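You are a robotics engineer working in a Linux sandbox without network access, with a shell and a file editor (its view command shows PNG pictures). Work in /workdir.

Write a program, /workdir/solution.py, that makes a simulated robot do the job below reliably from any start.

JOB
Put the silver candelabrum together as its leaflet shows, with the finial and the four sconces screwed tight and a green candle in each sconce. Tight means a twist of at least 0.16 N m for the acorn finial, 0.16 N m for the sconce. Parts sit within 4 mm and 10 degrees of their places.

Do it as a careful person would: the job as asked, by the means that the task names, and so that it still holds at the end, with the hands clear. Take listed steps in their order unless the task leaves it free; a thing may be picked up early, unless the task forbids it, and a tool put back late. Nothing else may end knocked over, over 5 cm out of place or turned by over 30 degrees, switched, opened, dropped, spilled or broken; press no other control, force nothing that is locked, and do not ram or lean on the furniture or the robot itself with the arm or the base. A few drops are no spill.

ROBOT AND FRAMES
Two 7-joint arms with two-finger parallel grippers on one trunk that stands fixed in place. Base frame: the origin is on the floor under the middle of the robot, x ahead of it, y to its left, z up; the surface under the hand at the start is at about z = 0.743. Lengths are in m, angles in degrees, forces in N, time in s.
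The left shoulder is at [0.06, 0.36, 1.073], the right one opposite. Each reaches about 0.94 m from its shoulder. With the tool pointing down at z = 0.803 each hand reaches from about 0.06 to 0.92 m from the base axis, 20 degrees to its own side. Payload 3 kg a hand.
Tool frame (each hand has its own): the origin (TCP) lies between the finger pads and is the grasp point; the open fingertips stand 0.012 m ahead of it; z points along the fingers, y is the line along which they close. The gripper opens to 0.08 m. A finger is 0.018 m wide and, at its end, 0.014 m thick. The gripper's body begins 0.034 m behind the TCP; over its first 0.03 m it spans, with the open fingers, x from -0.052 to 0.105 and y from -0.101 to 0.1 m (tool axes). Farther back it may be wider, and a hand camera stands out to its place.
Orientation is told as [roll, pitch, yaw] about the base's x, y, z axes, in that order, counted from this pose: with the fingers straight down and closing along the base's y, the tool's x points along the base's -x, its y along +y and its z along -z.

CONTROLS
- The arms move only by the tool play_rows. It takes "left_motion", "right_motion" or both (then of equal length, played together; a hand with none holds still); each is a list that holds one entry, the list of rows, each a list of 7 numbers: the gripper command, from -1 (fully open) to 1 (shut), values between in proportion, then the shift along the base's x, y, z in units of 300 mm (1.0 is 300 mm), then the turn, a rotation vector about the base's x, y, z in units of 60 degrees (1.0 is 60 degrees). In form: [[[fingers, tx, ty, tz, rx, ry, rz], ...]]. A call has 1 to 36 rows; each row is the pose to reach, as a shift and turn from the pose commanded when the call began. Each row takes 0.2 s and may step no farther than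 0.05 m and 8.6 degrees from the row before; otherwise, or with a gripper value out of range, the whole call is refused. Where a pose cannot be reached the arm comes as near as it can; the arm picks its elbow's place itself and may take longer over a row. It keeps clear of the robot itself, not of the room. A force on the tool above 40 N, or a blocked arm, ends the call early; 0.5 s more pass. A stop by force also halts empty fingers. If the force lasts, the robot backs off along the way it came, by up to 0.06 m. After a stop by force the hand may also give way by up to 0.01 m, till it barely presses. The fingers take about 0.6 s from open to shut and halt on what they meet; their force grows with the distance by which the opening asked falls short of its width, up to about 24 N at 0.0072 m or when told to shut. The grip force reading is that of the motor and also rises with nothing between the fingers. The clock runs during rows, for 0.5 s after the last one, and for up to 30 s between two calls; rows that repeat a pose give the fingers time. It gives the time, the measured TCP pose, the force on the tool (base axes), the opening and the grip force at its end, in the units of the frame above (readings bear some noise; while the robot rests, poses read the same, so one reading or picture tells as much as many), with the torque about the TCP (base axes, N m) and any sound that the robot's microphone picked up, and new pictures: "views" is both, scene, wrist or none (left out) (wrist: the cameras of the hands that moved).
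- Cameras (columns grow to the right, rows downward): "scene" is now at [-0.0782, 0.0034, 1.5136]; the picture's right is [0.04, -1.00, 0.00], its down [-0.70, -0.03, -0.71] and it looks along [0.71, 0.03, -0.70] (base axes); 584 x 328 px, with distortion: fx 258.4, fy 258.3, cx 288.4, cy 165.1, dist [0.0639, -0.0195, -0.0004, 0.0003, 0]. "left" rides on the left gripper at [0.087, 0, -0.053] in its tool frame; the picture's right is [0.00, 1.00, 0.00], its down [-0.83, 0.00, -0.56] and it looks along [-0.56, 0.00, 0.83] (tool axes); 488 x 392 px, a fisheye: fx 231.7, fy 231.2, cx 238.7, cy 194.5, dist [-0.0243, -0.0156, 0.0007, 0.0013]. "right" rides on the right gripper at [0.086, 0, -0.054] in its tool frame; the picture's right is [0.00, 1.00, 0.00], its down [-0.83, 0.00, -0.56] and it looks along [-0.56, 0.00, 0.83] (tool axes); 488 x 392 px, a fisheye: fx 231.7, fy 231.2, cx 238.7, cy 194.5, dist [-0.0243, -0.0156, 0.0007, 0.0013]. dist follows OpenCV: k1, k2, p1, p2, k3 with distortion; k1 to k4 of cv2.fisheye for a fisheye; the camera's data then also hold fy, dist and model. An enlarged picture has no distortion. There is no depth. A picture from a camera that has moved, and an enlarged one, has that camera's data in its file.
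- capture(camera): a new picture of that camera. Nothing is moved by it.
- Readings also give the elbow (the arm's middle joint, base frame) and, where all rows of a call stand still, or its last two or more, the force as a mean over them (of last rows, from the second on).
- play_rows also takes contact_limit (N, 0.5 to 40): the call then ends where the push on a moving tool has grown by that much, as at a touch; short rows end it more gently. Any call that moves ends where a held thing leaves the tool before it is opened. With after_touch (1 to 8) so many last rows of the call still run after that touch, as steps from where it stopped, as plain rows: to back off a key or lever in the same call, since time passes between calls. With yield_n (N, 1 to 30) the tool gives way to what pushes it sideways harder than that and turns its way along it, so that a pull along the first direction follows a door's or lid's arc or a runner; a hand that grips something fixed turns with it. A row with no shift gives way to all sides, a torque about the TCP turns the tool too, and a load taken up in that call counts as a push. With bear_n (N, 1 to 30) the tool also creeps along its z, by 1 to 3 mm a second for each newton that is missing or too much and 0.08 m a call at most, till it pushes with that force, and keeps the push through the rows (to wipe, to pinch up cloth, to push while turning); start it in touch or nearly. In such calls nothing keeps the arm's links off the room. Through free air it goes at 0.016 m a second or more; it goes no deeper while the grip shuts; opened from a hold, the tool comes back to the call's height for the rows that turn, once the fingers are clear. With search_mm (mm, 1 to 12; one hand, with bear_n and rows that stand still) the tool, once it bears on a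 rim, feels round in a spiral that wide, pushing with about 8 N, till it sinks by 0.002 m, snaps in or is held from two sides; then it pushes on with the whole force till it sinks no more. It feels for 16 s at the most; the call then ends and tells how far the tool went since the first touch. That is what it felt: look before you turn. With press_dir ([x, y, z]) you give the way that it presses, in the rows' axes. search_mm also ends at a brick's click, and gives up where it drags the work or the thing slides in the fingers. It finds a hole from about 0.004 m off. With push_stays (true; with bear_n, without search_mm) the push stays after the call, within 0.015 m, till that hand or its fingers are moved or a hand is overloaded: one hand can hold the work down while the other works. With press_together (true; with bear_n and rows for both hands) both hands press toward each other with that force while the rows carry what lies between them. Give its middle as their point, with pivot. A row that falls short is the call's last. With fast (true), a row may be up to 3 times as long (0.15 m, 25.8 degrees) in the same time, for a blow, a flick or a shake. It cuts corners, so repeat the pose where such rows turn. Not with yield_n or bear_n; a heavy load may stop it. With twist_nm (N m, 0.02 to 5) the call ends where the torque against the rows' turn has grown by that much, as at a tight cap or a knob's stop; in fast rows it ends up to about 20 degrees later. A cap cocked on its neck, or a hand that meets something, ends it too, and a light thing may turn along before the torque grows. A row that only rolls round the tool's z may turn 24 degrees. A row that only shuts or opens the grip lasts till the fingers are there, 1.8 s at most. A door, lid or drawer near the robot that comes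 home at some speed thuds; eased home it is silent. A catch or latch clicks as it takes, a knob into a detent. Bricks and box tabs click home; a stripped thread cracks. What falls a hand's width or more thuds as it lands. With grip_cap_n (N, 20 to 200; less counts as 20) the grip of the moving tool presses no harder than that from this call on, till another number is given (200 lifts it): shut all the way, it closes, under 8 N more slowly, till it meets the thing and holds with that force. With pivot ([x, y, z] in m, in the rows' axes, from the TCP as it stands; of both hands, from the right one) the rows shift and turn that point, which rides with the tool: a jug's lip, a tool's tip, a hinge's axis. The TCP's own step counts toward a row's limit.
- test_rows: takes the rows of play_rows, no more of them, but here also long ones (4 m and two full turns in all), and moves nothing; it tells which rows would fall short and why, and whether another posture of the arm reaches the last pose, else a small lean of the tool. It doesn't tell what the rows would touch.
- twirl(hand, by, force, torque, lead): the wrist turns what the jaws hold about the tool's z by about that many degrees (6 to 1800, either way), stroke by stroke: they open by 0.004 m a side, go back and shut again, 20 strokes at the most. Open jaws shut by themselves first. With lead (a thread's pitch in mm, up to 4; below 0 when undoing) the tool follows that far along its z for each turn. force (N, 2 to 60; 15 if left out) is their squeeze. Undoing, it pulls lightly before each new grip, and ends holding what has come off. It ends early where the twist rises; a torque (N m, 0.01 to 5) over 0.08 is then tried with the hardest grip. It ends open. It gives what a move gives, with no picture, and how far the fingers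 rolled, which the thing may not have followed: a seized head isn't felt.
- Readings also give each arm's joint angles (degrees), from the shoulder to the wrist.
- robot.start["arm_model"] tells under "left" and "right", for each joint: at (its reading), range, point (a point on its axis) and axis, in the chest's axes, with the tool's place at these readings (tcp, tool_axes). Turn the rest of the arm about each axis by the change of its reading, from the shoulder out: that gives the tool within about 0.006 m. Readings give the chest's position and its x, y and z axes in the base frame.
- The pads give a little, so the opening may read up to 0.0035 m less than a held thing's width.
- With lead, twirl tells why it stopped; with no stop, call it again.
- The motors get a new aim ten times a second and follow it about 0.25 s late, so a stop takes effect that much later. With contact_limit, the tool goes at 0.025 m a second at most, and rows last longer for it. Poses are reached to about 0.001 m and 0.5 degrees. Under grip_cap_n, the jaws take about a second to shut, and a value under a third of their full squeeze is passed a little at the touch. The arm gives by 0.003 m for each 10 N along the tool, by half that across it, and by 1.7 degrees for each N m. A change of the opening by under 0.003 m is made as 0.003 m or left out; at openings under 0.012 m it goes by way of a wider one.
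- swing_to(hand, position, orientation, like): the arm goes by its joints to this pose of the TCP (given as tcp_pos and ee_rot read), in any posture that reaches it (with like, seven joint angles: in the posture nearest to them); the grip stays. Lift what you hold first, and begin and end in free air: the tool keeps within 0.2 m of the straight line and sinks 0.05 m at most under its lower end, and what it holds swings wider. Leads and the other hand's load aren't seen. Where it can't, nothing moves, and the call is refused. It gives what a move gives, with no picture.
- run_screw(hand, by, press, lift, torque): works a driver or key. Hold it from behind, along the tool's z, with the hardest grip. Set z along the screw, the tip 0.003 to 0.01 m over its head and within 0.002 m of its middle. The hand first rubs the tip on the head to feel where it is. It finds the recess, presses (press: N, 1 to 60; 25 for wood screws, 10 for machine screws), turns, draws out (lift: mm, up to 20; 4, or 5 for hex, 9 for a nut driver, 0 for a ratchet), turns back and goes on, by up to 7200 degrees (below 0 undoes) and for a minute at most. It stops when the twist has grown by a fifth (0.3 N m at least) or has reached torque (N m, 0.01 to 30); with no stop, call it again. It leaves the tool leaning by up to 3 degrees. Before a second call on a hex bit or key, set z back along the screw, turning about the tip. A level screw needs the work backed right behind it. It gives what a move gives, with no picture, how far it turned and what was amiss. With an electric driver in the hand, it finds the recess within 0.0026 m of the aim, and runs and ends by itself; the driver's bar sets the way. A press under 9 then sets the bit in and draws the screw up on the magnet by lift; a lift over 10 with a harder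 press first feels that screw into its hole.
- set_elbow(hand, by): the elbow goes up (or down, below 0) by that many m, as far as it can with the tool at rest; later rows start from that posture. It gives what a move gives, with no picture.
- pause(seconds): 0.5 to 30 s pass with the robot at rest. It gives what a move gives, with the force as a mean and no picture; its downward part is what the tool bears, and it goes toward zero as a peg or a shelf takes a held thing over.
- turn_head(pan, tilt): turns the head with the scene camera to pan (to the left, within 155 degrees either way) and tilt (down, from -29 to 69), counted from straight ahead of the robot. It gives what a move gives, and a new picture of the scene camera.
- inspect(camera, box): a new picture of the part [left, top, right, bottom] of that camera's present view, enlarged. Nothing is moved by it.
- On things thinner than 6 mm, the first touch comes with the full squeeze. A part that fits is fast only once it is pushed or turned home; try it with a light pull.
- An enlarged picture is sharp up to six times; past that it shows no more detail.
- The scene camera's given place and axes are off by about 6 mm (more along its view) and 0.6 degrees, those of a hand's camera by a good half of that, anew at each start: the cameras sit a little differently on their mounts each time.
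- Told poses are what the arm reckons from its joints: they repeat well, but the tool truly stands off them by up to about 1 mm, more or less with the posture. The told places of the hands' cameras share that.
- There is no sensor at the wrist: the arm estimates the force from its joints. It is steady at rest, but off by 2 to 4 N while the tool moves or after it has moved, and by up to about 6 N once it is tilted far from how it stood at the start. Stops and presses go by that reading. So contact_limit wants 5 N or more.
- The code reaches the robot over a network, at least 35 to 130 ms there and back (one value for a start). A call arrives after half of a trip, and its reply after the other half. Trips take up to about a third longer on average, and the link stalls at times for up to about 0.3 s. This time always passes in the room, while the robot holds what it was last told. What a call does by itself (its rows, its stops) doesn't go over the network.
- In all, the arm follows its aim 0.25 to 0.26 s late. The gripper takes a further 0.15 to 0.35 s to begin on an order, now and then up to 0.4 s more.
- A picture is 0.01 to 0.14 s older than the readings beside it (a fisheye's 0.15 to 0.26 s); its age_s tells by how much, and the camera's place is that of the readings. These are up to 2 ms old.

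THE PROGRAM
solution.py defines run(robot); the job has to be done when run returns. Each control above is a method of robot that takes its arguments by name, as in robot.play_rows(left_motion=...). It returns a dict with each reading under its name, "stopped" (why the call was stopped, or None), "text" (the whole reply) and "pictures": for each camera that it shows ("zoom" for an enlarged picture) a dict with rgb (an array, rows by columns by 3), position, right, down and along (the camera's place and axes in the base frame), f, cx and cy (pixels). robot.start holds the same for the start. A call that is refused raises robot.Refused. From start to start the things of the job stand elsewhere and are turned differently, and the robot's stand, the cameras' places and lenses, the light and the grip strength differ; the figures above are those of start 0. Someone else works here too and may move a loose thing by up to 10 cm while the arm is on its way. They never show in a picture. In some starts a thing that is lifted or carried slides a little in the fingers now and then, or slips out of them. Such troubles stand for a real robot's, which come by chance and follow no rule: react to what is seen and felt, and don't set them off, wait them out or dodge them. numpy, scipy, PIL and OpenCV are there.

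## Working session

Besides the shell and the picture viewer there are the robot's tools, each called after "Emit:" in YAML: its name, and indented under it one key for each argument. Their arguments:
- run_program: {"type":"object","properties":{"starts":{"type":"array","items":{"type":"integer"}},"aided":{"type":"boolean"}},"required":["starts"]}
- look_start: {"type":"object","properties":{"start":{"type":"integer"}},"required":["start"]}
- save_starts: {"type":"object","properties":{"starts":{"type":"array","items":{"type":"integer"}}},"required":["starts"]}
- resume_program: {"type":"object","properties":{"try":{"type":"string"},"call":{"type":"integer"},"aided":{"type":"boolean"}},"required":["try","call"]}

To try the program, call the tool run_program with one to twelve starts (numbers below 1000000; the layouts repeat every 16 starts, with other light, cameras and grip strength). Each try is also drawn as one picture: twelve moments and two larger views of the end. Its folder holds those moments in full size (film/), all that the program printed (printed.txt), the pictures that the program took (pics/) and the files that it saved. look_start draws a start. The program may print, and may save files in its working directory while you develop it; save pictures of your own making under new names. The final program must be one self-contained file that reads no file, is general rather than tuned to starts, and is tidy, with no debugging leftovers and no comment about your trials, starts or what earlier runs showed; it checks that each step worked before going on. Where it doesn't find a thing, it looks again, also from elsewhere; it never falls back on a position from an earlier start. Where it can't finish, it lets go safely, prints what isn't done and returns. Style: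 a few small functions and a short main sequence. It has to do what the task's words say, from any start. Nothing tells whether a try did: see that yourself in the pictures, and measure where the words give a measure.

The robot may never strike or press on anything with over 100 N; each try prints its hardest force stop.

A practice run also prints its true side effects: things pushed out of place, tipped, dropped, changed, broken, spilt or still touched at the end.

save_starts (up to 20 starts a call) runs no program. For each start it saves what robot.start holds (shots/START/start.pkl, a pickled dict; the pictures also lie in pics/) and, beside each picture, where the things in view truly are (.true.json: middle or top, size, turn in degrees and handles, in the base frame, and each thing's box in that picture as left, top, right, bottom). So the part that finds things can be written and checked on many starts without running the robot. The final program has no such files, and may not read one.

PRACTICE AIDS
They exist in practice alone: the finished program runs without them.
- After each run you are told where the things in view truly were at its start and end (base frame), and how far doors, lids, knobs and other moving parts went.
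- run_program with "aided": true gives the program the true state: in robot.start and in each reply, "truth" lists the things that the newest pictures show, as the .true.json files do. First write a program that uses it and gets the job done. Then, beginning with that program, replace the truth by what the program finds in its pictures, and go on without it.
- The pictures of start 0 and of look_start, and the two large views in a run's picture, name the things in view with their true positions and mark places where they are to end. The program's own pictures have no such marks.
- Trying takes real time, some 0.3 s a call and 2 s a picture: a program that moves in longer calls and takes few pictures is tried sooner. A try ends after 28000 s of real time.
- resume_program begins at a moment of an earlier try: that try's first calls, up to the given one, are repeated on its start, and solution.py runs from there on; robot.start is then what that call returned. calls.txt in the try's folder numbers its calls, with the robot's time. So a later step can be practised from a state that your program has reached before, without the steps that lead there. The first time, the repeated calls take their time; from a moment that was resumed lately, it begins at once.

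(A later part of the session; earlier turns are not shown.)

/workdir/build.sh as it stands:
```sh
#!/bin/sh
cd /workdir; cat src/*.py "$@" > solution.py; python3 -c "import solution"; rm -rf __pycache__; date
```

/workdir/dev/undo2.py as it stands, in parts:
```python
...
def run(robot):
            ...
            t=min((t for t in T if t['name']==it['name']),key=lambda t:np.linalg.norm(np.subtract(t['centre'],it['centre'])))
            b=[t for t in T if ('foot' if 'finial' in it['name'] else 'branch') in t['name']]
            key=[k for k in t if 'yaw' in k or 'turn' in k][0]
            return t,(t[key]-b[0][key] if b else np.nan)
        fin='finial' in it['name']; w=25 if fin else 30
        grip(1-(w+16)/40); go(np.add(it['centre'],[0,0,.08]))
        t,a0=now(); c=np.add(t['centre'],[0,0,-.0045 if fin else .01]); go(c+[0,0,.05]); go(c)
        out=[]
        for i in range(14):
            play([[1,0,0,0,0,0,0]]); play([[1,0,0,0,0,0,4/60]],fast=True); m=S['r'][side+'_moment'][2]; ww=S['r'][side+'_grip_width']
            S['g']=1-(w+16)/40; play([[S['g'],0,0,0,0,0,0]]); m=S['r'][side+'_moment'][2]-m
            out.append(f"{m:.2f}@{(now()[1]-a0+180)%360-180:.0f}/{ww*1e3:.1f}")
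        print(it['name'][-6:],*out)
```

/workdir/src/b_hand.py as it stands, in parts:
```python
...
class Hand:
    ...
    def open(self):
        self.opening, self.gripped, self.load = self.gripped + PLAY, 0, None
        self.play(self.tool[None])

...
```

```bash
cd /workdir && ./build.sh && python3 dev/past.py '047*'; grep -h HEARD runs/047*/trace.txt | sed 's/.*HEARD//' | sort | uniq -c; for r in runs/047_*; do echo -n "${r#runs/047_start}: "; grep -h TIGHT $r/trace.txt | awk '{printf "%s%s", substr($4,1,1),$5; for(i=NF-3;i<=NF;i++){split($i,a,"/"); printf " %d",a[1]*100}; printf " | "}'; echo; done; python3 dev/sum2.py runs/047_*; grep -h -B1 -A3 "passed its limit" runs/047_*/trace.txt | cut -c1-130; grep -h -B7 "does not stand" runs/047_start400/trace.txt | cut -c1-150;  grep -h -B6 -A6 "does not go on" runs/047_start415/trace.txt | cut -c1-150
```

```text
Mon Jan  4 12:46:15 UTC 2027
047_start400  fi 18  sc 13  sc 9  sc 15  sc 13
047_start401  fi 16  sc 8  sc 11  sc 7  sc 15
047_start402  fi 16  sc 10  sc 11  sc 8  sc 11
047_start403  fi 22  sc 10  sc 11  sc 10  sc 49
047_start404  fi 15  sc 9  sc 11  sc 12  sc 12
047_start405  fi 14  sc 9  sc 12  sc 12  sc 10
047_start406  fi 15  sc 98  sc 10  sc 13  sc 11
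047_start407  fi 14  sc 5  sc 9  sc 9  sc 9
047_start415  fi 17  sc 11  sc 9  sc 14  sc 12
047_start420  fi 15  sc 11  sc 6  sc 15  sc 6
047_start421  fi 17  sc 33  sc 102  sc 13  sc 23
047_start422  fi 19  sc 18  sc 8  sc 9  sc 9
      3  thud
400: f16 16 19 37 39 | s12 11 20 43 56 | s24 18 25 28 42 | s13 11 30 56 53 | s12 22 26 32 56 | 
401: f19 16 18 31 48 | s12 14 26 27 40 | s12 16 30 40 45 | s11 16 20 22 42 | s12 18 25 33 56 | 
402: f21 0 21 34 38 | s11 -1 22 23 37 | s12 16 17 41 53 | s12 16 26 40 40 | s12 17 23 32 40 | 
403: f24 4 26 35 50 | s11 5 21 30 50 | s12 15 28 25 47 | s13 18 27 33 46 | s18 15 41 53 70 | 
404: f21 17 14 4 35 | s11 11 22 28 38 | s12 13 18 23 46 | s12 14 23 36 48 | s12 13 28 47 56 | 
405: f22 22 18 10 2 | s11 9 19 24 41 | s11 12 21 20 39 | s12 20 28 28 63 | s11 7 28 32 39 | 
406: f19 4 22 42 47 | s29 11 19 31 41 | s10 9 27 32 56 | s14 14 26 28 52 | s11 4 30 41 43 | 
407: f24 28 28 20 17 | s12 18 31 32 36 | s13 26 34 25 39 | s12 12 23 31 42 | s10 4 17 31 42 | 
415: f18 16 25 35 48 | s15 9 19 32 56 | s10 27 33 34 48 | s12 16 34 42 59 | s32 14 25 33 54 | 
420: f29 21 28 5 3 | s12 12 19 34 38 | s15 33 9 -8 36 | s12 16 32 45 52 | s15 19 24 20 18 | 
421: f22 3 22 37 26 | s15 5 21 32 48 | s30 -19 24 21 41 | s12 14 43 46 49 | s16 20 14 47 44 | 
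422: f16 17 19 31 37 | s13 12 18 35 36 | s11 9 21 33 45 | s12 13 19 35 28 | s11 17 26 30 38 | 

== 047_start400 foot-does-not-stand-where-it-was-put;
 [350] pan SLIP REAL:
 [426] pan SLIP REAL:
== 047_start401
== 047_start402
== 047_start403
 [130] branch SLIP REAL:
== 047_start404
== 047_start405 rod-unseen;
== 047_start406
 [291] pan SLIP REAL: missed-pan;
== 047_start407
== 047_start415
 [38] foot SLIP REAL:
 [117] branch SLIP REAL: finial-noton;
== 047_start420
== 047_start421
== 047_start422
[168 346s] INSERT finial [ 0.1 -0.3 -0.1] [1.2, 0.1, 1.8] w 25.7
[217 445s]   STOP play_rows stopped in row 1 (right hand): the force on the tool passed its limit at 40 N (the readings are from a
[263 498s] TIGHT finial 29 [-1.  -0.2  0. ] 0.02/25.7 0.10/24.5 -0.02/25.7 0.21/24.5 0.02/25.7 0.01/24.5 -0.05/25.4 -0.07/24.5 0.0
[267 504s]   #26 hub 0.14 d [-2.5 11.7  0. ] 0.0 err [-0.5 12.6  1.1] tilt 0
[267 504s] SEATED finial True 0.14
[29 39s]   mount [3.2 0.4 3.1] [-0.14 -0.07  0.  ] [0.6299 0.0186 0.7553] 0.57
[29 39s] SURVEY 0.7473 [0.746] 16 fo[0.712 0.133] pa[0.63  0.019] pa[0.704 0.008] pa[0.775 0.   ] pa[0.867 0.028] sc[0.564 0.004] sc[ 0.724 -0.108] sc
[32 69s]   #13 foot 0.51 d [0.3 0.3 0. ] 0.0 err [0.5 0.7 1.8] tilt 0
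[32 69s] PICK right foot [0.713 0.134 0.86 ] y-180 t10
[38 80s] SPOT [ 0.682 -0.443  0.747]
[50 106s]   #14 foot 0.06 d [ 3.8 12.   0. ] 0.0 err [-12.5 -35.7   1.8] tilt 0
[52 108s]   #15 foot 0.04 d [-11.1  -9.6   0. ] 0.0 err [-27.5 -57.3   1.8] tilt 0
[52 108s] MISHAP the foot does not stand where it was put
[204 434s] PICK right finial [0.558 0.176 0.751] y0 t0
[214 454s]   #37 hub 0.75 d [ 0.1 -0.1  0. ] 0.0 err [-0.1  0.1  1.2] tilt 0
[218 462s]   STOP play_rows stopped in row 13 (right hand): the force on the tool changed by as much as was asked; the commanded pose now lies on the 
[218 462s]   SHORT right [ 0.683 -0.402  0.886] [-0.1  0.2  3.6] [-0.1 -0.   0.1] [-3.4, 26.1, -0.5, 110.7, 0.5, 43.2, 0.5]
[220 468s]   SEARCH ['the right tool went since the first touch: [-0.0001, 0.0, 0.0]', 'stopped in row 8 (right hand): it sank and bears again, or is 
[220 468s]   STOP play_rows d from two sides; the commanded pose is now the measured one [-0.4, 0.3, 1.4] [0.6, 0.8, 0.7]
[220 468s] MISHAP the finial does not go on
[220 468s] INSERT finial [-0.   0.3  3.5] [0.6, 0.8, 0.7] w 24.1
[221 469s] SPOT [ 0.738 -0.643  0.737]
[234 498s]   SHORT right [ 0.739 -0.644  0.837] [ -5.    2.1 -17.5] [ 0.1  1.  -0.4] [-17.8, 51.0, -6.6, 78.8, 6.6, 51.6, -1.2]
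[245 511s] SURVEY 0.7372 [0.736] 16 pa[0.711 0.052] pa[0.633 0.066] pa[0.783 0.024] pa[ 0.86  -0.011] sc[ 0.787 -0.045] sc[ 0.701 -0.057] sc[ 0.653 -0
[247 539s]   #42 hub 0.70 d [-1.6 -1.2  0. ] 0.0 err [0.1 0.3 1.2] tilt 0
[247 539s] SEATED finial False 0.70
```

```bash
cd /workdir && for p in "403 sconce 18" "406 sconce 29" "421 sconce 15" "421 sconce 30" "421 sconce 16" "400 sconce 24" "415 sconce 32" "420 finial 29" "420 sconce 15"; do set -- $p; grep -h "TIGHT $2 $3" runs/047_start$1/trace.txt | sed "s/^/$1 /; s/0\.//g"; done; awk '$1>=208 && $1<=222' runs/047_start420/joints.txt; grep -h "INSERT sconce" runs/047_start{403,406,421}/trace.txt
```

```text
403 [694 1309s] TIGHT sconce 18 [-2    -8] 01/31 07/29.6 03/29.9 03/29.8 01/29.9 -03/29.9 -01/29.9 00/29.9 00/29.9 -03/29.9 02/29.9 -01/29.8 03/29.6 17/29.6 15/29.6 41/29.6 53/29.8 70/29.8
406 [535 1022s] TIGHT sconce 29 [ 7    -9] -03/28.9 16/33 -01/28.9 -04/33 -01/28.9 00/28.9 -03/28.9 -02/28.9 -04/28.9 05/28.9 00/28.9 -03/28.9 02/28.9 -04/28.9 -01/28.9 03/28.9 01/28.9 -02/28.9 01/28.9 00/28.9 -02/28.9 -03/28.9 01/28.9 01/28.9 00/28.9 11/30 19/30 31/30 41/30
421 [426 802s] TIGHT sconce 15 [-1 -1.7  6] 03/32 06/28.8 -02/32 09/29.2 -02/32 -02/32 01/32 02/32 -01/32 -03/32 04/32 05/32 21/32 32/32 48/32
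421 [542 982s] TIGHT sconce 30 [-1.  -2.9 -7] -08/29.9 05/29.9 -09/29.9 01/32 -10/29.9 10/28.8 06/28.8 01/28.4 02/28.4 02/28.4 00/28.4 02/28.1 01/28.1 08/28.1 -11/28.1 10/28.1 -02/28.1 -02/28.1 00/28.1 -02/28.1 -03/28.1 02/28.1 01/28.1 00/28.1 13/28.1 12/28.1 -19/29.2 24/28.4 21/28.1 41/28.1
421 [754 1358s] TIGHT sconce 16 [2.2 1.9 1] 06/29.5 -01/29.9 02/29.9 15/29.9 06/29.9 05/29.9 06/29.9 04/29.2 00/29.2 12/29.2 25/29.2 34/29.2 20/29.2 14/28.4 47/28.4 44/28.4
400 [620 1202s] TIGHT sconce 24 [3 2 2] -04/32 06/28.8 -07/32 02/29.0 -03/32 00/29.4 05/29.4 09/29.4 04/28.6 -17/28.3 -03/28.3 -05/28.3 -07/28.3 03/28.3 01/28.3 -02/28.3 02/28.3 01/28.8 02/29.4 13/29.4 18/29.4 25/29.4 29/29.2 42/29.0
415 [875 1681s] TIGHT sconce 32 [ 1.4  2.6 -5] 03/33 07/28.9 04/33 05/28.9 -07/33 01/33 02/29.9 00/29.9 -04/29.9 02/29.9 -03/29.9 07/29.6 03/29.6 03/29.6 02/29.6 -01/29.6 02/29.2 03/29.2 04/29.2 03/29.2 06/29.2 -01/29.2 -02/29.2 04/29.2 00/29.2 04/29.2 09/29.6 16/29.6 14/29.2 25/28.9 33/28.9 54/28.9
420 [263 498s] TIGHT finial 29 [-1.  -2   ] 02/25.7 10/24.5 -02/25.7 21/24.5 02/25.7 01/24.5 -05/25.4 -07/24.5 05/25.4 -03/25.4 -02/25.4 -02/25.4 08/25.4 -07/25.4 -03/25.4 09/25.4 07/25.1 -01/24.5 15/24.5 04/24.5 18/24.5 00/24.5 14/24.5 23/24.5 17/25.1 21/25.4 28/25.4 05/25.4 03/25.1
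420 [506 946s] TIGHT sconce 15 [-2.3 -1.9  9] 05/31 -02/28.8 06/34 -13/28.8 -15/34 -06/34 00/34 02/34 09/34 19/34 23/34 33/34 09/29.5 -08/29.1 36/28.8
420 [664 1228s] TIGHT sconce 15 [8 1.6 7] 07/31 -15/29.1 -03/31 03/29.1 -05/34 01/34 05/34 09/34 15/34 30/34 27/34 19/34 24/31 20/29.5 18/28.8
208 play_ r [ 0.615 -0.539  0.893] [ 0  0 -6] [  0  21 -18 120  10  40 -19] [-0.8, 1.2, -0.1] 0.0254
209 play_ r [ 0.615 -0.539  0.893] [ 0  0 -6] [  0  21 -18 120  10  40 -19] [-0.3, 1.6, -0.2] 0.0415
210 play_ r [ 0.615 -0.539  0.893] [ 0  0 -6] [  0  21 -18 120  10  40 -19] [-0.5, 1.5, -0.1] 0.0254
211 play_ r [ 0.615 -0.539  0.893] [  0   0 -11] [  1  21 -19 120  11  40 -14] [0.3, 1.6, -0.7] 0.0254
212 play_ r [ 0.615 -0.539  0.893] [  0   0 -11] [  1  21 -19 120  11  40 -14] [0.3, 0.7, -0.9] 0.0415
213 play_ r [ 0.615 -0.539  0.893] [  0   0 -11] [  1  21 -19 120  11  40 -14] [0.1, 1.1, -0.8] 0.0254
214 play_ r [ 0.615 -0.539  0.893] [  0   0 -16] [  2  21 -20 120  11  40  -9] [-0.2, 1.3, 1.2] 0.0254
215 play_ r [ 0.615 -0.539  0.893] [  0   0 -16] [  2  21 -20 120  11  40  -9] [0.0, 2.1, 1.1] 0.0415
216 play_ r [ 0.615 -0.539  0.893] [  0   0 -16] [  2  21 -20 120  11  40  -9] [0.0, 1.7, 1.0] 0.0254
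217 play_ r [ 0.615 -0.537  0.89 ] [  0   0 -18] [  2  22 -20 120  11  40  -7] [-0.1, 5.4, 0.9] 0.0254
218 play_ r [ 0.615 -0.537  0.89 ] [  0   0 -18] [  2  21 -20 120  11  40  -7] [-0.5, 1.9, 0.7] 0.0415
219 play_ r [ 0.615 -0.537  0.89 ] [  0   0 -18] [  2  21 -20 120  11  40  -7] [-0.6, 1.8, 0.6] 0.0254
220 play_ r [ 0.615 -0.537  0.89 ] [  0   0 -23] [  3  22 -21 120  12  40  -3] [2.1, 5.8, -5.3] 0.0254
221 play_ r [ 0.615 -0.537  0.89 ] [  0   0 -23] [  3  22 -21 120  12  40  -2] [0.2, 2.1, 0.7] 0.0415
222 play_ r [ 0.615 -0.537  0.89 ] [  0   0 -23] [  3  22 -21 120  12  40  -2] [0.3, 2.1, 0.8] 0.0254
[426 830s] INSERT sconce [-0.3 -0.   0. ] [1.0, 1.0, 0.8] w 29.9
[485 936s] INSERT sconce [-0.  -1.  -0.2] [0.6, -1.5, 3.2] w 28.7
[546 1049s] INSERT sconce [ 0.  -0.   0.1] [-1.6, -0.9, -2.1] w 29.6
[636 1218s] INSERT sconce [0.5 0.  0.9] [-0.4, -1.0, 2.4] w 30.1
[443 888s] INSERT sconce [-0.4 -0.1  2.1] [-4.0, 1.9, 1.9] w 28.9
[556 1065s] INSERT sconce [ 0.2 -0.7 -0.3] [1.7, -1.5, -0.1] w 30.0
[612 1178s] INSERT sconce [-0.4 -0.7 -0.4] [-1.8, 0.5, 4.0] w 30.0
[743 1427s] INSERT sconce [-0.2  0.2 -0.5] [-2.2, 2.0, -0.4] w 30.3
[377 724s] INSERT sconce [-0.  -0.1 -0.2] [-2.0, -0.7, -4.8] w 30.2
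[447 844s] INSERT sconce [-0.4 -0.   1.1] [-2.1, 0.8, -1.4] w 29.9
[565 1027s] INSERT sconce [-0.7 -0.4 -0.2] [-6.3, 0.0, 2.8] w 30.2
[702 1276s] INSERT sconce [-0.3  0.2  0.3] [-3.0, 1.6, 1.9] w 29.5
```

```bash
cd /workdir && ./build.sh && cp solution.py tmp/solution_048.py && cp -r src tmp/src_048 && md5sum solution.py && grep -c "" solution.py && grep -n -i "truth\|pickle\|hook\|debug\|trial" solution.py; python3 dev/lint.py | grep -v nodoc
```

```text
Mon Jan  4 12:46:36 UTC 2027
9b4c558a6166780efc6c463dfc9b96d6  solution.py
1114
unused def run
long mount 22
```

Emit:
run_program:
  starts: [52000,52001,52002,52003,52004,52005,52006,52007,52008,52009,52010,52011]

```text
start 52000: the program ran to its end; ended at 1490 s after 782 calls; force stops 0; side effects: none; picture: runs/048_start52000/film.png
truly, at the start (base frame, m): candelabrum foot middle [0.712, 0.133, 0.809], turned -82.0 degrees; baluster stem middle [0.649, 0.259, 0.774], turned -79.0 degrees; four-armed branch middle [0.778, 0.331, 0.761], turned -103.0 degrees; drip pan middle [0.63, 0.018, 0.744], turned -75.0 degrees; green candle middle [0.597, -0.184, 0.794], turned -86.0 degrees; drip pan middle [0.705, 0.007, 0.744], turned -101.0 degrees; green candle middle [0.657, -0.18, 0.794], turned -86.0 degrees; drip pan middle [0.776, 0.0, 0.744], turned -82.0 degrees; green candle middle [0.717, -0.176, 0.794], turned -86.0 degrees; drip pan middle [0.868, 0.027, 0.744], turned -94.0 degrees; green candle middle [0.777, -0.172, 0.794], turned -86.0 degrees; acorn finial middle [0.627, 0.372, 0.758], turned -104.0 degrees; sconce middle [0.565, 0.003, 0.758], turned -106.0 degrees; sconce middle [0.725, -0.109, 0.758], turned -74.0 degrees; sconce middle [0.776, -0.072, 0.758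], turned -53.0 degrees; sconce middle [0.866, -0.075, 0.758], turned -72.0 degrees
truly, at the end (base frame, m): candelabrum foot middle [0.682, -0.458, 0.809], turned -116.0 degrees; baluster stem middle [0.681, -0.458, 0.804], turned -123.0 degrees; four-armed branch middle [0.682, -0.458, 0.861], turned 153.0 degrees; drip pan middle [0.709, -0.538, 0.879], turned -136.0 degrees; green candle middle [0.656, -0.377, 0.942], turned -106.0 degrees; drip pan middle [0.762, -0.432, 0.879], turned -84.0 degrees; green candle middle [0.602, -0.485, 0.942], turned -115.0 degrees; drip pan middle [0.602, -0.484, 0.88], turned -64.0 degrees; green candle middle [0.709, -0.538, 0.942], turned -70.0 degrees; drip pan middle [0.655, -0.378, 0.88], turned -82.0 degrees; green candle middle [0.763, -0.431, 0.942], turned -54.0 degrees; acorn finial middle [0.682, -0.458, 0.888], turned 159.0 degrees; sconce middle [0.762, -0.431, 0.895], turned -151.0 degrees; sconce middle [0.655, -0.377, 0.895], turned 164.0 degrees; sconce middle [0.709, -0.539, 0.895], turned -118.0 degrees; sconce middle [0.601, -0.485, 0.895], turned -110.0 degrees
Setback: the pan has slipped
The candelabrum is complete.

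start 52001: the program ran to its end; ended at 1372 s after 715 calls; force stops 0; side effects: none; picture: runs/048_start52001/film.png
truly, at the start (base frame, m): candelabrum foot middle [0.702, 0.118, 0.815], turned -90.0 degrees; baluster stem middle [0.602, 0.221, 0.779], turned -75.0 degrees; four-armed branch middle [0.775, 0.286, 0.766], turned -91.0 degrees; drip pan middle [0.564, 0.035, 0.749], turned -100.0 degrees; green candle middle [0.655, -0.178, 0.799], turned -84.0 degrees; drip pan middle [0.68, -0.009, 0.749], turned -95.0 degrees; green candle middle [0.715, -0.172, 0.799], turned -84.0 degrees; drip pan middle [0.765, -0.005, 0.749], turned -76.0 degrees; green candle middle [0.775, -0.166, 0.799], turned -84.0 degrees; drip pan middle [0.849, 0.082, 0.749], turned -122.0 degrees; green candle middle [0.834, -0.159, 0.799], turned -84.0 degrees; acorn finial middle [0.572, 0.322, 0.763], turned -93.0 degrees; sconce middle [0.6, -0.106, 0.763], turned -77.0 degrees; sconce middle [0.697, -0.086, 0.763], turned -96.0 degrees; sconce middle [0.752, -0.081, 0.763], turned -48.0 degrees; sconce middle [0.867, -0.085, 0.763], turned -76.0 degrees
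truly, at the end (base frame, m): candelabrum foot middle [0.656, -0.461, 0.815], turned -149.0 degrees; baluster stem middle [0.655, -0.461, 0.809], turned -127.0 degrees; four-armed branch middle [0.656, -0.462, 0.866], turned -149.0 degrees; drip pan middle [0.737, -0.483, 0.885], turned -152.0 degrees; green candle middle [0.677, -0.379, 0.948], turned -99.0 degrees; drip pan middle [0.634, -0.543, 0.885], turned 154.0 degrees; green candle middle [0.574, -0.441, 0.948], turned -107.0 degrees; drip pan middle [0.574, -0.441, 0.885], turned -173.0 degrees; green candle middle [0.635, -0.544, 0.948], turned -115.0 degrees; drip pan middle [0.676, -0.38, 0.885], turned -96.0 degrees; green candle middle [0.738, -0.483, 0.948], turned -86.0 degrees; acorn finial middle [0.656, -0.461, 0.893], turned -179.0 degrees; sconce middle [0.738, -0.482, 0.901], turned -93.0 degrees; sconce middle [0.635, -0.544, 0.901], turned -77.0 degrees; sconce middle [0.573, -0.441, 0.901], turned 2.0 degrees; sconce middle [0.677, -0.379, 0.901], turned -107.0 degrees
The candelabrum is complete.

start 52002: the program ran to its end; ended at 1550 s after 805 calls; force stops 0; side effects: none; picture: runs/048_start52002/film.png
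truly, at the start (base frame, m): candelabrum foot middle [0.759, 0.094, 0.81], turned -75.0 degrees; baluster stem middle [0.636, 0.208, 0.775], turned -94.0 degrees; four-armed branch middle [0.813, 0.285, 0.762], turned -102.0 degrees; drip pan middle [0.654, -0.04, 0.745], turned -88.0 degrees; green candle middle [0.625, -0.182, 0.795], turned -94.0 degrees; drip pan middle [0.611, 0.092, 0.745], turned -124.0 degrees; green candle middle [0.685, -0.186, 0.795], turned -94.0 degrees; drip pan middle [0.729, -0.043, 0.745], turned -91.0 degrees; green candle middle [0.745, -0.19, 0.795], turned -94.0 degrees; drip pan middle [0.831, -0.029, 0.745], turned -120.0 degrees; green candle middle [0.804, -0.194, 0.795], turned -94.0 degrees; acorn finial middle [0.589, 0.296, 0.759], turned -114.0 degrees; sconce middle [0.605, -0.099, 0.759], turned -108.0 degrees; sconce middle [0.651, 0.02, 0.759], turned -111.0 degrees; sconce middle [0.733, -0.112, 0.759], turned -108.0 degrees; sconce middle [0.923, -0.138, 0.759], turned -120.0 degrees
truly, at the end (base frame, m): candelabrum foot middle [0.65, -0.476, 0.81], turned -111.0 degrees; baluster stem middle [0.649, -0.476, 0.805], turned -180.0 degrees; four-armed branch middle [0.65, -0.476, 0.862], turned 159.0 degrees; drip pan middle [0.685, -0.552, 0.881], turned 162.0 degrees; green candle middle [0.615, -0.398, 0.944], turned -107.0 degrees; drip pan middle [0.728, -0.441, 0.881], turned -115.0 degrees; green candle middle [0.573, -0.511, 0.944], turned -120.0 degrees; drip pan middle [0.573, -0.51, 0.881], turned -88.0 degrees; green candle middle [0.685, -0.553, 0.944], turned -77.0 degrees; drip pan middle [0.616, -0.399, 0.881], turned 174.0 degrees; green candle middle [0.728, -0.441, 0.944], turned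 -114.0 degrees; acorn finial middle [0.65, -0.476, 0.889], turned 140.0 degrees; sconce middle [0.685, -0.553, 0.897], turned -104.0 degrees; sconce middle [0.727, -0.441, 0.897], turned -163.0 degrees; sconce middle [0.573, -0.511, 0.897], turned -65.0 degrees; sconce middle [0.615, -0.398, 0.897], turned -103.0 degrees
Setback: the fingers missed the pan
The candelabrum is complete.

start 52003: the program ran to its end; ended at 1396 s after 728 calls; force stops 0; side effects: none; picture: runs/048_start52003/film.png
truly, at the start (base frame, m): candelabrum foot middle [0.764, 0.022, 0.802], turned -86.0 degrees; baluster stem middle [0.662, 0.17, 0.767], turned -93.0 degrees; four-armed branch middle [0.846, 0.205, 0.754], turned -85.0 degrees; drip pan middle [0.633, -0.084, 0.737], turned -96.0 degrees; green candle middle [0.638, -0.24, 0.787], turned -97.0 degrees; drip pan middle [0.705, -0.1, 0.737], turned -94.0 degrees; green candle middle [0.698, -0.247, 0.787], turned -97.0 degrees; drip pan middle [0.784, -0.097, 0.737], turned -122.0 degrees; green candle middle [0.757, -0.255, 0.787], turned -97.0 degrees; drip pan middle [0.877, -0.082, 0.737], turned -106.0 degrees; green candle middle [0.817, -0.263, 0.787], turned -97.0 degrees; acorn finial middle [0.678, 0.274, 0.751], turned -108.0 degrees; sconce middle [0.558, -0.115, 0.751], turned -73.0 degrees; sconce middle [0.66, -0.159, 0.751], turned -68.0 degrees; sconce middle [0.772, -0.178, 0.751], turned -89.0 degrees; sconce middle [0.874, -0.183, 0.751], turned -94.0 degrees
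truly, at the end (base frame, m): candelabrum foot middle [0.612, -0.533, 0.802], turned -111.0 degrees; baluster stem middle [0.611, -0.533, 0.797], turned -180.0 degrees; four-armed branch middle [0.612, -0.534, 0.854], turned -111.0 degrees; drip pan middle [0.646, -0.611, 0.873], turned -94.0 degrees; green candle middle [0.577, -0.456, 0.936], turned -125.0 degrees; drip pan middle [0.535, -0.568, 0.873], turned 163.0 degrees; green candle middle [0.535, -0.568, 0.936], turned -124.0 degrees; drip pan middle [0.69, -0.499, 0.873], turned -84.0 degrees; green candle middle [0.647, -0.611, 0.936], turned -125.0 degrees; drip pan middle [0.578, -0.457, 0.873], turned -165.0 degrees; green candle middle [0.69, -0.499, 0.936], turned -133.0 degrees; acorn finial middle [0.612, -0.533, 0.881], turned 165.0 degrees; sconce middle [0.689, -0.499, 0.889], turned -120.0 degrees; sconce middle [0.646, -0.611, 0.889], turned -41.0 degrees; sconce middle [0.534, -0.568, 0.889], turned -45.0 degrees; sconce middle [0.577, -0.456, 0.889], turned -128.0 degrees
The candelabrum is complete.

start 52004: the program ran to its end; ended at 1407 s after 803 calls; force stops 0; side effects: none; picture: runs/048_start52004/film.png
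truly, at the start (base frame, m): candelabrum foot middle [0.517, 0.513, 0.818], turned -62.0 degrees; baluster stem middle [0.355, 0.568, 0.783], turned -74.0 degrees; four-armed branch middle [0.437, 0.735, 0.77], turned -72.0 degrees; drip pan middle [0.414, 0.432, 0.753], turned -64.0 degrees; green candle middle [0.588, 0.224, 0.803], turned -58.0 degrees; drip pan middle [0.586, 0.417, 0.753], turned -46.0 degrees; green candle middle [0.639, 0.256, 0.803], turned -58.0 degrees; drip pan middle [0.646, 0.463, 0.753], turned -51.0 degrees; green candle middle [0.69, 0.287, 0.803], turned -58.0 degrees; drip pan middle [0.631, 0.602, 0.753], turned -78.0 degrees; green candle middle [0.741, 0.319, 0.803], turned -58.0 degrees; acorn finial middle [0.305, 0.635, 0.767], turned -32.0 degrees; sconce middle [0.548, 0.292, 0.767], turned -35.0 degrees; sconce middle [0.6, 0.35, 0.767], turned -64.0 degrees; sconce middle [0.705, 0.422, 0.767], turned -33.0 degrees; sconce middle [0.753, 0.458, 0.767], turned -32.0 degrees
truly, at the end (base frame, m): candelabrum foot middle [0.502, 0.556, 0.818], turned -79.0 degrees; baluster stem middle [0.502, 0.556, 0.813], turned -48.0 degrees; four-armed branch middle [0.502, 0.556, 0.87], turned -80.0 degrees; drip pan middle [0.57, 0.507, 0.889], turned -48.0 degrees; green candle middle [0.433, 0.605, 0.952], turned -10.0 degrees; drip pan middle [0.433, 0.605, 0.889], turned 31.0 degrees; green candle middle [0.454, 0.486, 0.952], turned -40.0 degrees; drip pan middle [0.454, 0.487, 0.889], turned -37.0 degrees; green candle middle [0.572, 0.507, 0.952], turned -41.0 degrees; drip pan middle [0.55, 0.625, 0.889], turned -62.0 degrees; green candle middle [0.551, 0.625, 0.952], turned -32.0 degrees; acorn finial middle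 [0.502, 0.556, 0.897], turned -67.0 degrees; sconce middle [0.432, 0.605, 0.905], turned -174.0 degrees; sconce middle [0.453, 0.486, 0.905], turned 21.0 degrees; sconce middle [0.571, 0.507, 0.905], turned 5.0 degrees; sconce middle [0.551, 0.625, 0.905], turned -41.0 degrees
The candelabrum is complete.

start 52005: the program ran to its end; ended at 1540 s after 822 calls; force stops 0; side effects: none; picture: runs/048_start52005/film.png
truly, at the start (base frame, m): candelabrum foot middle [0.781, 0.106, 0.808], turned -93.0 degrees; baluster stem middle [0.623, 0.203, 0.773], turned -84.0 degrees; four-armed branch middle [0.786, 0.299, 0.76], turned -80.0 degrees; drip pan middle [0.639, -0.085, 0.743], turned -100.0 degrees; green candle middle [0.643, -0.182, 0.793], turned -83.0 degrees; drip pan middle [0.646, 0.068, 0.743], turned -54.0 degrees; green candle middle [0.703, -0.174, 0.793], turned -83.0 degrees; drip pan middle [0.722, -0.014, 0.743], turned -88.0 degrees; green candle middle [0.762, -0.166, 0.793], turned -83.0 degrees; drip pan middle [0.832, -0.031, 0.743], turned -121.0 degrees; green candle middle [0.822, -0.159, 0.793], turned -83.0 degrees; acorn finial middle [0.677, 0.253, 0.757], turned -85.0 degrees; sconce middle [0.573, -0.009, 0.757], turned -54.0 degrees; sconce middle [0.717, -0.096, 0.757], turned -94.0 degrees; sconce middle [0.814, -0.1, 0.757], turned -84.0 degrees; sconce middle [0.902, -0.115, 0.757], turned -87.0 degrees
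truly, at the end (base frame, m): candelabrum foot middle [0.664, -0.431, 0.808], turned -134.0 degrees; baluster stem middle [0.664, -0.431, 0.803], turned -125.0 degrees; four-armed branch middle [0.664, -0.431, 0.86], turned -134.0 degrees; drip pan middle [0.579, -0.434, 0.879], turned -77.0 degrees; green candle middle [0.666, -0.516, 0.942], turned -114.0 degrees; drip pan middle [0.749, -0.43, 0.879], turned -76.0 degrees; green candle middle [0.579, -0.433, 0.942], turned -141.0 degrees; drip pan middle [0.666, -0.516, 0.879], turned -49.0 degrees; green candle middle [0.749, -0.43, 0.942], turned -140.0 degrees; drip pan middle [0.662, -0.348, 0.879], turned -164.0 degrees; green candle middle [0.663, -0.347, 0.942], turned -98.0 degrees; acorn finial middle [0.664, -0.431, 0.887], turned -171.0 degrees; sconce middle [0.748, -0.43, 0.895], turned -137.0 degrees; sconce middle [0.665, -0.516, 0.895], turned -57.0 degrees; sconce middle [0.579, -0.433, 0.895], turned -38.0 degrees; sconce middle [0.662, -0.347, 0.895], turned -95.0 degrees
Setback: the sconce has slipped
The candelabrum is complete.

start 52006: the program ran to its end; ended at 1459 s after 740 calls; force stops 0; side effects: none; picture: runs/048_start52006/film.png
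truly, at the start (base frame, m): candelabrum foot middle [0.541, -0.497, 0.802], turned -123.0 degrees; baluster stem middle [0.633, -0.36, 0.766], turned -143.0 degrees; four-armed branch middle [0.751, -0.432, 0.754], turned -125.0 degrees; drip pan middle [0.385, -0.525, 0.736], turned -111.0 degrees; green candle middle [0.295, -0.618, 0.786], turned -141.0 degrees; drip pan middle [0.434, -0.578, 0.736], turned -137.0 degrees; green candle middle [0.332, -0.665, 0.786], turned -141.0 degrees; drip pan middle [0.485, -0.628, 0.736], turned -129.0 degrees; green candle middle [0.37, -0.712, 0.786], turned -141.0 degrees; drip pan middle [0.594, -0.64, 0.736], turned -122.0 degrees; green candle middle [0.407, -0.758, 0.786], turned -141.0 degrees; acorn finial middle [0.65, -0.265, 0.75], turned -129.0 degrees; sconce middle [0.331, -0.475, 0.75], turned -120.0 degrees; sconce middle [0.365, -0.603, 0.75], turned -130.0 degrees; sconce middle [0.454, -0.69, 0.75], turned -140.0 degrees; sconce middle [0.515, -0.787, 0.75], turned -127.0 degrees
truly, at the end (base frame, m): candelabrum foot middle [0.059, -0.885, 0.802], turned 165.0 degrees; baluster stem middle [0.059, -0.885, 0.796], turned 159.0 degrees; four-armed branch middle [0.059, -0.885, 0.853], turned 165.0 degrees; drip pan middle [0.131, -0.842, 0.872], turned -18.0 degrees; green candle middle [0.132, -0.843, 0.935], turned -178.0 degrees; drip pan middle [0.016, -0.813, 0.872], turned 104.0 degrees; drip pan middle [0.101, -0.959, 0.872], turned 172.0 degrees; green candle middle [0.102, -0.958, 0.935], turned -171.0 degrees; acorn finial middle [0.059, -0.885, 0.88], turned 119.0 degrees; sconce middle [0.132, -0.842, 0.888], turned -102.0 degrees; sconce middle [0.102, -0.958, 0.888], turned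 178.0 degrees; candle block middle [0.351, -0.688, 0.744], turned -141.0 degrees
Setback: the foot is not seen where it is expected
Setback: the pan has slipped
Setback: the pan has slipped
The candelabrum is complete.

start 52007: the program ran to its end; ended at 1314 s after 692 calls; force stops 0; side effects: none; picture: runs/048_start52007/film.png
truly, at the start (base frame, m): candelabrum foot middle [0.774, 0.027, 0.812], turned -107.0 degrees; baluster stem middle [0.634, 0.063, 0.776], turned -59.0 degrees; four-armed branch middle [0.832, 0.248, 0.763], turned -97.0 degrees; drip pan middle [0.627, -0.077, 0.746], turned -97.0 degrees; green candle middle [0.603, -0.226, 0.796], turned -96.0 degrees; drip pan middle [0.698, -0.081, 0.746], turned -93.0 degrees; green candle middle [0.663, -0.232, 0.796], turned -96.0 degrees; drip pan middle [0.789, -0.097, 0.746], turned -94.0 degrees; green candle middle [0.722, -0.239, 0.796], turned -96.0 degrees; drip pan middle [0.865, -0.101, 0.746], turned -102.0 degrees; green candle middle [0.782, -0.245, 0.796], turned -96.0 degrees; acorn finial middle [0.726, 0.139, 0.76], turned -124.0 degrees; sconce middle [0.558, -0.069, 0.76], turned -125.0 degrees; sconce middle [0.586, -0.136, 0.76], turned -89.0 degrees; sconce middle [0.704, -0.14, 0.76], turned -76.0 degrees; sconce middle [0.823, -0.166, 0.76], turned -84.0 degrees
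truly, at the end (base frame, m): candelabrum foot middle [0.631, -0.501, 0.812], turned -146.0 degrees; baluster stem middle [0.631, -0.501, 0.806], turned -128.0 degrees; four-armed branch middle [0.632, -0.501, 0.863], turned 124.0 degrees; drip pan middle [0.616, -0.583, 0.882], turned -145.0 degrees; green candle middle [0.648, -0.418, 0.945], turned -114.0 degrees; drip pan middle [0.549, -0.484, 0.882], turned 159.0 degrees; green candle middle [0.549, -0.484, 0.945], turned -121.0 degrees; drip pan middle [0.716, -0.517, 0.882], turned -97.0 degrees; green candle middle [0.616, -0.585, 0.945], turned -121.0 degrees; drip pan middle [0.648, -0.419, 0.882], turned -142.0 degrees; green candle middle [0.716, -0.517, 0.945], turned -151.0 degrees; acorn finial middle [0.631, -0.501, 0.89], turned 154.0 degrees; sconce middle [0.616, -0.584, 0.898], turned 162.0 degrees; sconce middle [0.715, -0.517, 0.898], turned 176.0 degrees; sconce middle [0.549, -0.485, 0.898], turned -31.0 degrees; sconce middle [0.648, -0.418, 0.898], turned -113.0 degrees
Setback: the sconce is not seen where it is expected
The candelabrum is complete.

start 52008: the program ran to its end; ended at 1454 s after 752 calls; force stops 0; side effects: none; picture: runs/048_start52008/film.png
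truly, at the start (base frame, m): candelabrum foot middle [0.795, 0.034, 0.819], turned -123.0 degrees; baluster stem middle [0.693, 0.17, 0.783], turned -108.0 degrees; four-armed branch middle [0.828, 0.243, 0.77], turned -86.0 degrees; drip pan middle [0.638, -0.002, 0.753], turned -95.0 degrees; green candle middle [0.584, -0.227, 0.803], turned -102.0 degrees; drip pan middle [0.715, -0.098, 0.753], turned -89.0 degrees; green candle middle [0.642, -0.239, 0.803], turned -102.0 degrees; drip pan middle [0.792, -0.092, 0.753], turned -94.0 degrees; green candle middle [0.701, -0.252, 0.803], turned -102.0 degrees; drip pan middle [0.857, -0.096, 0.753], turned -95.0 degrees; green candle middle [0.759, -0.264, 0.803], turned -102.0 degrees; acorn finial middle [0.637, 0.193, 0.767], turned -126.0 degrees; sconce middle [0.643, -0.149, 0.767], turned -77.0 degrees; sconce middle [0.705, -0.169, 0.767], turned -82.0 degrees; sconce middle [0.777, -0.163, 0.767], turned -94.0 degrees; sconce middle [0.839, -0.158, 0.767], turned -64.0 degrees
truly, at the end (base frame, m): candelabrum foot middle [0.62, -0.522, 0.819], turned 168.0 degrees; baluster stem middle [0.62, -0.521, 0.813], turned 169.0 degrees; four-armed branch middle [0.62, -0.522, 0.87], turned 167.0 degrees; drip pan middle [0.666, -0.593, 0.889], turned -153.0 degrees; green candle middle [0.692, -0.477, 0.952], turned -130.0 degrees; drip pan middle [0.549, -0.567, 0.889], turned -145.0 degrees; green candle middle [0.575, -0.451, 0.952], turned -129.0 degrees; drip pan middle [0.575, -0.451, 0.889], turned -69.0 degrees; green candle middle [0.549, -0.568, 0.952], turned -137.0 degrees; drip pan middle [0.691, -0.477, 0.889], turned -32.0 degrees; green candle middle [0.666, -0.594, 0.952], turned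 -129.0 degrees; acorn finial middle [0.62, -0.522, 0.897], turned 143.0 degrees; sconce middle [0.575, -0.45, 0.905], turned -152.0 degrees; sconce middle [0.692, -0.476, 0.905], turned -31.0 degrees; sconce middle [0.549, -0.568, 0.905], turned -169.0 degrees; sconce middle [0.666, -0.594, 0.905], turned -117.0 degrees
Setback: the fingers missed the sconce
The candelabrum is complete.

start 52009: the program ran to its end; ended at 1502 s after 797 calls; force stops 0; side effects: none; picture: runs/048_start52009/film.png
truly, at the start (base frame, m): candelabrum foot middle [0.712, 0.018, 0.808], turned -96.0 degrees; baluster stem middle [0.672, 0.164, 0.773], turned -80.0 degrees; four-armed branch middle [0.817, 0.206, 0.76], turned -101.0 degrees; drip pan middle [0.613, -0.093, 0.743], turned -128.0 degrees; green candle middle [0.546, -0.305, 0.793], turned -78.0 degrees; drip pan middle [0.7, -0.112, 0.743], turned -96.0 degrees; green candle middle [0.605, -0.292, 0.793], turned -78.0 degrees; drip pan middle [0.77, -0.131, 0.743], turned -89.0 degrees; green candle middle [0.663, -0.28, 0.793], turned -78.0 degrees; drip pan middle [0.851, -0.011, 0.743], turned -131.0 degrees; green candle middle [0.722, -0.267, 0.793], turned -78.0 degrees; acorn finial middle [0.605, 0.178, 0.757], turned -132.0 degrees; sconce middle [0.578, -0.168, 0.757], turned -98.0 degrees; sconce middle [0.673, -0.175, 0.757], turned -94.0 degrees; sconce middle [0.777, -0.196, 0.757], turned -87.0 degrees; sconce middle [0.828, -0.21, 0.757], turned -82.0 degrees
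truly, at the end (base frame, m): candelabrum foot middle [0.578, -0.618, 0.808], turned -154.0 degrees; baluster stem middle [0.578, -0.618, 0.803], turned -154.0 degrees; four-armed branch middle [0.578, -0.618, 0.86], turned 116.0 degrees; drip pan middle [0.658, -0.646, 0.879], turned 131.0 degrees; green candle middle [0.605, -0.538, 0.942], turned -103.0 degrees; drip pan middle [0.552, -0.698, 0.879], turned -161.0 degrees; green candle middle [0.498, -0.592, 0.942], turned -111.0 degrees; drip pan middle [0.499, -0.592, 0.879], turned 164.0 degrees; green candle middle [0.551, -0.699, 0.942], turned -119.0 degrees; drip pan middle [0.606, -0.539, 0.879], turned -163.0 degrees; green candle middle [0.658, -0.645, 0.942], turned -111.0 degrees; acorn finial middle [0.578, -0.618, 0.887], turned 131.0 degrees; sconce middle [0.659, -0.645, 0.895], turned -178.0 degrees; sconce middle [0.605, -0.538, 0.895], turned -65.0 degrees; sconce middle [0.551, -0.699, 0.895], turned -150.0 degrees; sconce middle [0.498, -0.591, 0.895], turned -179.0 degrees
Setback: the stem has slipped
Setback: the pan has slipped
The candelabrum is complete.

start 52010: the program ran to its end; ended at 1476 s after 733 calls; force stops 0; side effects: none; picture: runs/048_start52010/film.png
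truly, at the start (base frame, m): candelabrum foot middle [0.727, 0.016, 0.814], turned -78.0 degrees; baluster stem middle [0.642, 0.19, 0.778], turned -80.0 degrees; four-armed branch middle [0.846, 0.21, 0.765], turned -88.0 degrees; drip pan middle [0.556, -0.075, 0.748], turned -84.0 degrees; green candle middle [0.554, -0.288, 0.798], turned -74.0 degrees; drip pan middle [0.68, -0.098, 0.748], turned -98.0 degrees; green candle middle [0.611, -0.271, 0.798], turned -74.0 degrees; drip pan middle [0.775, -0.105, 0.748], turned -95.0 degrees; green candle middle [0.669, -0.254, 0.798], turned -74.0 degrees; drip pan middle [0.861, -0.052, 0.748], turned -97.0 degrees; green candle middle [0.727, -0.237, 0.798], turned -74.0 degrees; acorn finial middle [0.579, 0.237, 0.762], turned -90.0 degrees; sconce middle [0.552, -0.146, 0.762], turned -66.0 degrees; sconce middle [0.63, -0.16, 0.762], turned -97.0 degrees; sconce middle [0.715, -0.167, 0.762], turned -95.0 degrees; sconce middle [0.795, -0.168, 0.762], turned -119.0 degrees
truly, at the end (base frame, m): candelabrum foot middle [0.587, -0.573, 0.814], turned -167.0 degrees; baluster stem middle [0.587, -0.572, 0.808], turned -143.0 degrees; four-armed branch middle [0.587, -0.573, 0.865], turned 103.0 degrees; drip pan middle [0.633, -0.501, 0.884], turned 180.0 degrees; green candle middle [0.515, -0.528, 0.947], turned -96.0 degrees; drip pan middle [0.659, -0.617, 0.884], turned 148.0 degrees; green candle middle [0.543, -0.645, 0.947], turned -111.0 degrees; drip pan middle [0.543, -0.644, 0.884], turned 143.0 degrees; green candle middle [0.659, -0.618, 0.947], turned -142.0 degrees; drip pan middle [0.516, -0.527, 0.884], turned -138.0 degrees; green candle middle [0.632, -0.501, 0.947], turned -90.0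 degrees; acorn finial middle [0.587, -0.573, 0.892], turned 171.0 degrees; sconce middle [0.632, -0.501, 0.9], turned -124.0 degrees; sconce middle [0.659, -0.618, 0.9], turned -97.0 degrees; sconce middle [0.515, -0.528, 0.9], turned -54.0 degrees; sconce middle [0.542, -0.645, 0.9], turned -177.0 degrees
Setback: the foot is not seen where it is expected
Setback: the foot has slipped
The candelabrum is complete.

start 52011: the program ran to its end; ended at 1480 s after 821 calls; force stops 0; side effects: none; picture: runs/048_start52011/film.png
truly, at the start (base frame, m): candelabrum foot middle [0.776, -0.011, 0.815], turned -101.0 degrees; baluster stem middle [0.589, 0.034, 0.779], turned -73.0 degrees; four-armed branch middle [0.837, 0.168, 0.766], turned -99.0 degrees; drip pan middle [0.635, -0.05, 0.749], turned -96.0 degrees; green candle middle [0.64, -0.275, 0.799], turned -95.0 degrees; drip pan middle [0.688, -0.132, 0.749], turned -84.0 degrees; green candle middle [0.7, -0.281, 0.799], turned -95.0 degrees; drip pan middle [0.775, -0.132, 0.749], turned -130.0 degrees; green candle middle [0.76, -0.287, 0.799], turned -95.0 degrees; drip pan middle [0.895, -0.104, 0.749], turned -73.0 degrees; green candle middle [0.819, -0.292, 0.799], turned -95.0 degrees; acorn finial middle [0.716, 0.107, 0.763], turned -102.0 degrees; sconce middle [0.547, -0.175, 0.763], turned -93.0 degrees; sconce middle [0.676, -0.194, 0.763], turned -71.0 degrees; sconce middle [0.762, -0.211, 0.763], turned -117.0 degrees; sconce middle [0.858, -0.213, 0.763], turned -113.0 degrees
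truly, at the end (base frame, m): candelabrum foot middle [0.599, -0.56, 0.815], turned -153.0 degrees; baluster stem middle [0.598, -0.561, 0.809], turned -139.0 degrees; four-armed branch middle [0.599, -0.56, 0.866], turned 117.0 degrees; drip pan middle [0.678, -0.587, 0.885], turned -123.0 degrees; green candle middle [0.626, -0.48, 0.948], turned -113.0 degrees; drip pan middle [0.573, -0.641, 0.885], turned 159.0 degrees; green candle middle [0.519, -0.534, 0.948], turned -129.0 degrees; drip pan middle [0.519, -0.534, 0.885], turned 128.0 degrees; green candle middle [0.572, -0.641, 0.948], turned -128.0 degrees; drip pan middle [0.625, -0.481, 0.885], turned -110.0 degrees; green candle middle [0.679, -0.587, 0.948], turned -76.0 degrees; acorn finial middle [0.599, -0.56, 0.893], turned 170.0 degrees; sconce middle [0.679, -0.587, 0.901], turned -140.0 degrees; sconce middle [0.572, -0.641, 0.901], turned -49.0 degrees; sconce middle [0.518, -0.534, 0.901], turned -78.0 degrees; sconce middle [0.626, -0.48, 0.901], turned -70.0 degrees
The candelabrum is complete.
```

```bash
cd /workdir && python3 - <<'E'
from PIL import Image, ImageDraw
import glob
o=Image.new('RGB',(1440,360+480))
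fs=sorted(glob.glob('runs/048_start52006/pics/*_zoom.png'))
for i,f in enumerate((fs[-10],fs[-7],fs[-4],fs[-1])): o.paste(Image.open(f).convert('RGB').resize((360,360)),(360*i,0))
for i,r in enumerate(sorted(glob.glob('runs/048_*'))):
    f=sorted(glob.glob(r+'/pics/*_zoom.png'))[-1]
    m=Image.open(f).convert('RGB').resize((240,240)); ImageDraw.Draw(m).text((4,4),r[-5:],fill='yellow')
    o.paste(m,(240*(i%6),360+240*(i//6)))
    L=[l.split() for l in open(r+'/calls.txt') if l[0].isdigit()]
    ins=[int(l[0]) for l in L if l[3]=='inspect']
    print(r[-5:],[(b,b-a) for a,b in zip(ins,ins[1:]) if b-a>38])
o.save('tmp/a.png')
E
```

```text
52000 [(241, 63), (469, 53), (535, 53), (635, 58), (695, 47)]
52001 [(230, 69), (401, 45), (464, 50), (524, 47), (626, 42)]
52002 [(252, 69), (450, 45), (514, 51), (577, 50), (712, 44)]
52003 [(256, 75), (427, 47), (491, 51), (554, 50), (640, 45)]
52004 [(233, 78), (415, 81), (473, 45), (537, 44), (716, 166)]
52005 [(245, 81), (446, 45), (510, 51), (591, 44), (732, 49)]
52006 [(205, 61), (447, 53), (503, 42), (580, 47), (647, 54)]
52007 [(225, 63), (404, 52), (487, 44), (547, 47), (605, 45)]
52008 [(250, 66), (457, 54), (512, 42), (600, 49), (665, 52)]
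52009 [(254, 66), (455, 45), (557, 88), (648, 77), (709, 48)]
52010 [(262, 66), (459, 72), (521, 48), (583, 48), (646, 50)]
52011 [(239, 71), (411, 46), (474, 50), (613, 126), (732, 84)]
```

View /workdir/tmp/a.png

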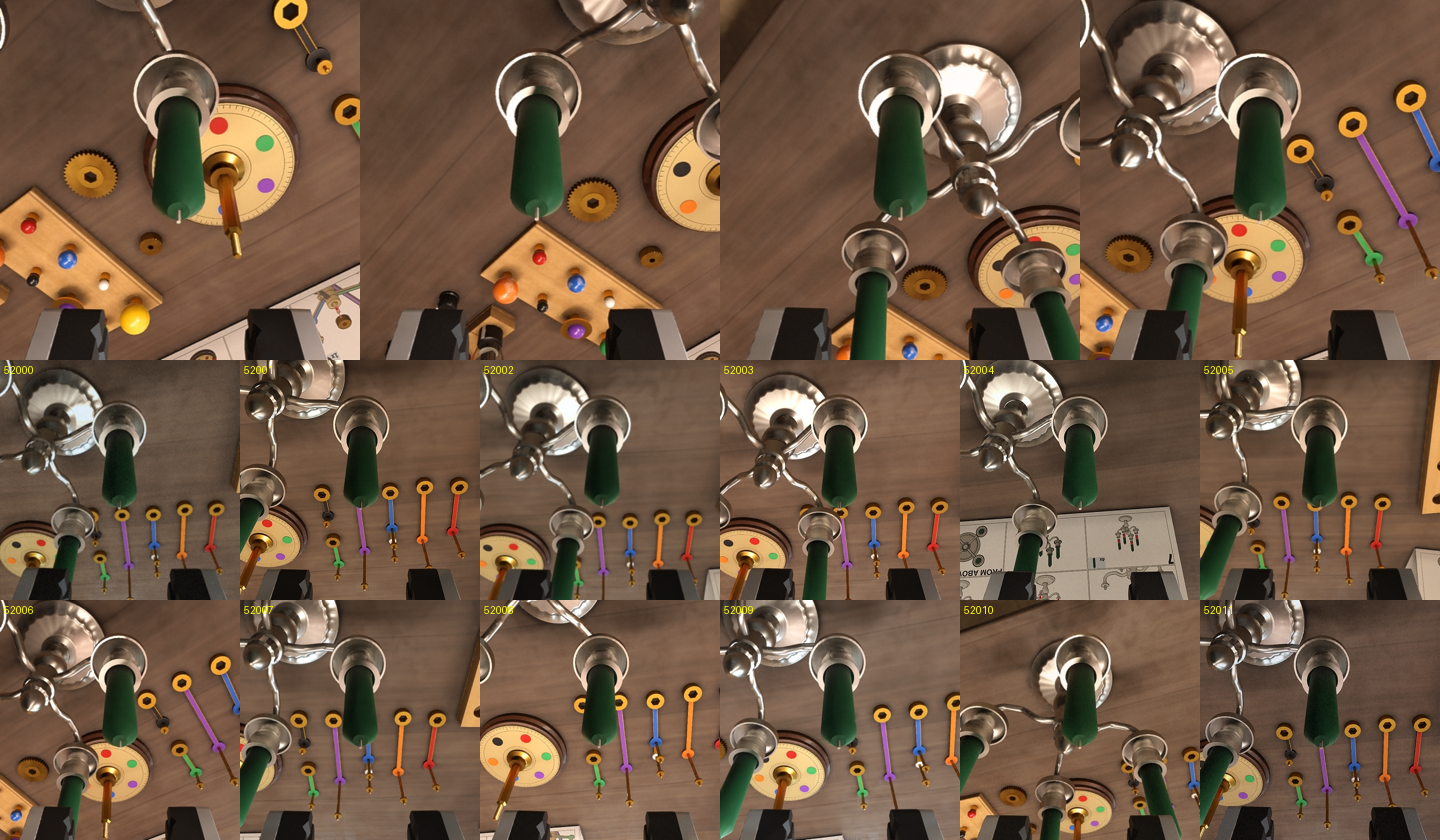

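```bash
cd /workdir && sed -i 's/for i in range(14):/for i in range(9):/; s#/{ww\*1e3:.1f}##' dev/undo2.py && cp dev/undo2.py solution.py
```

```text
(no output)
```

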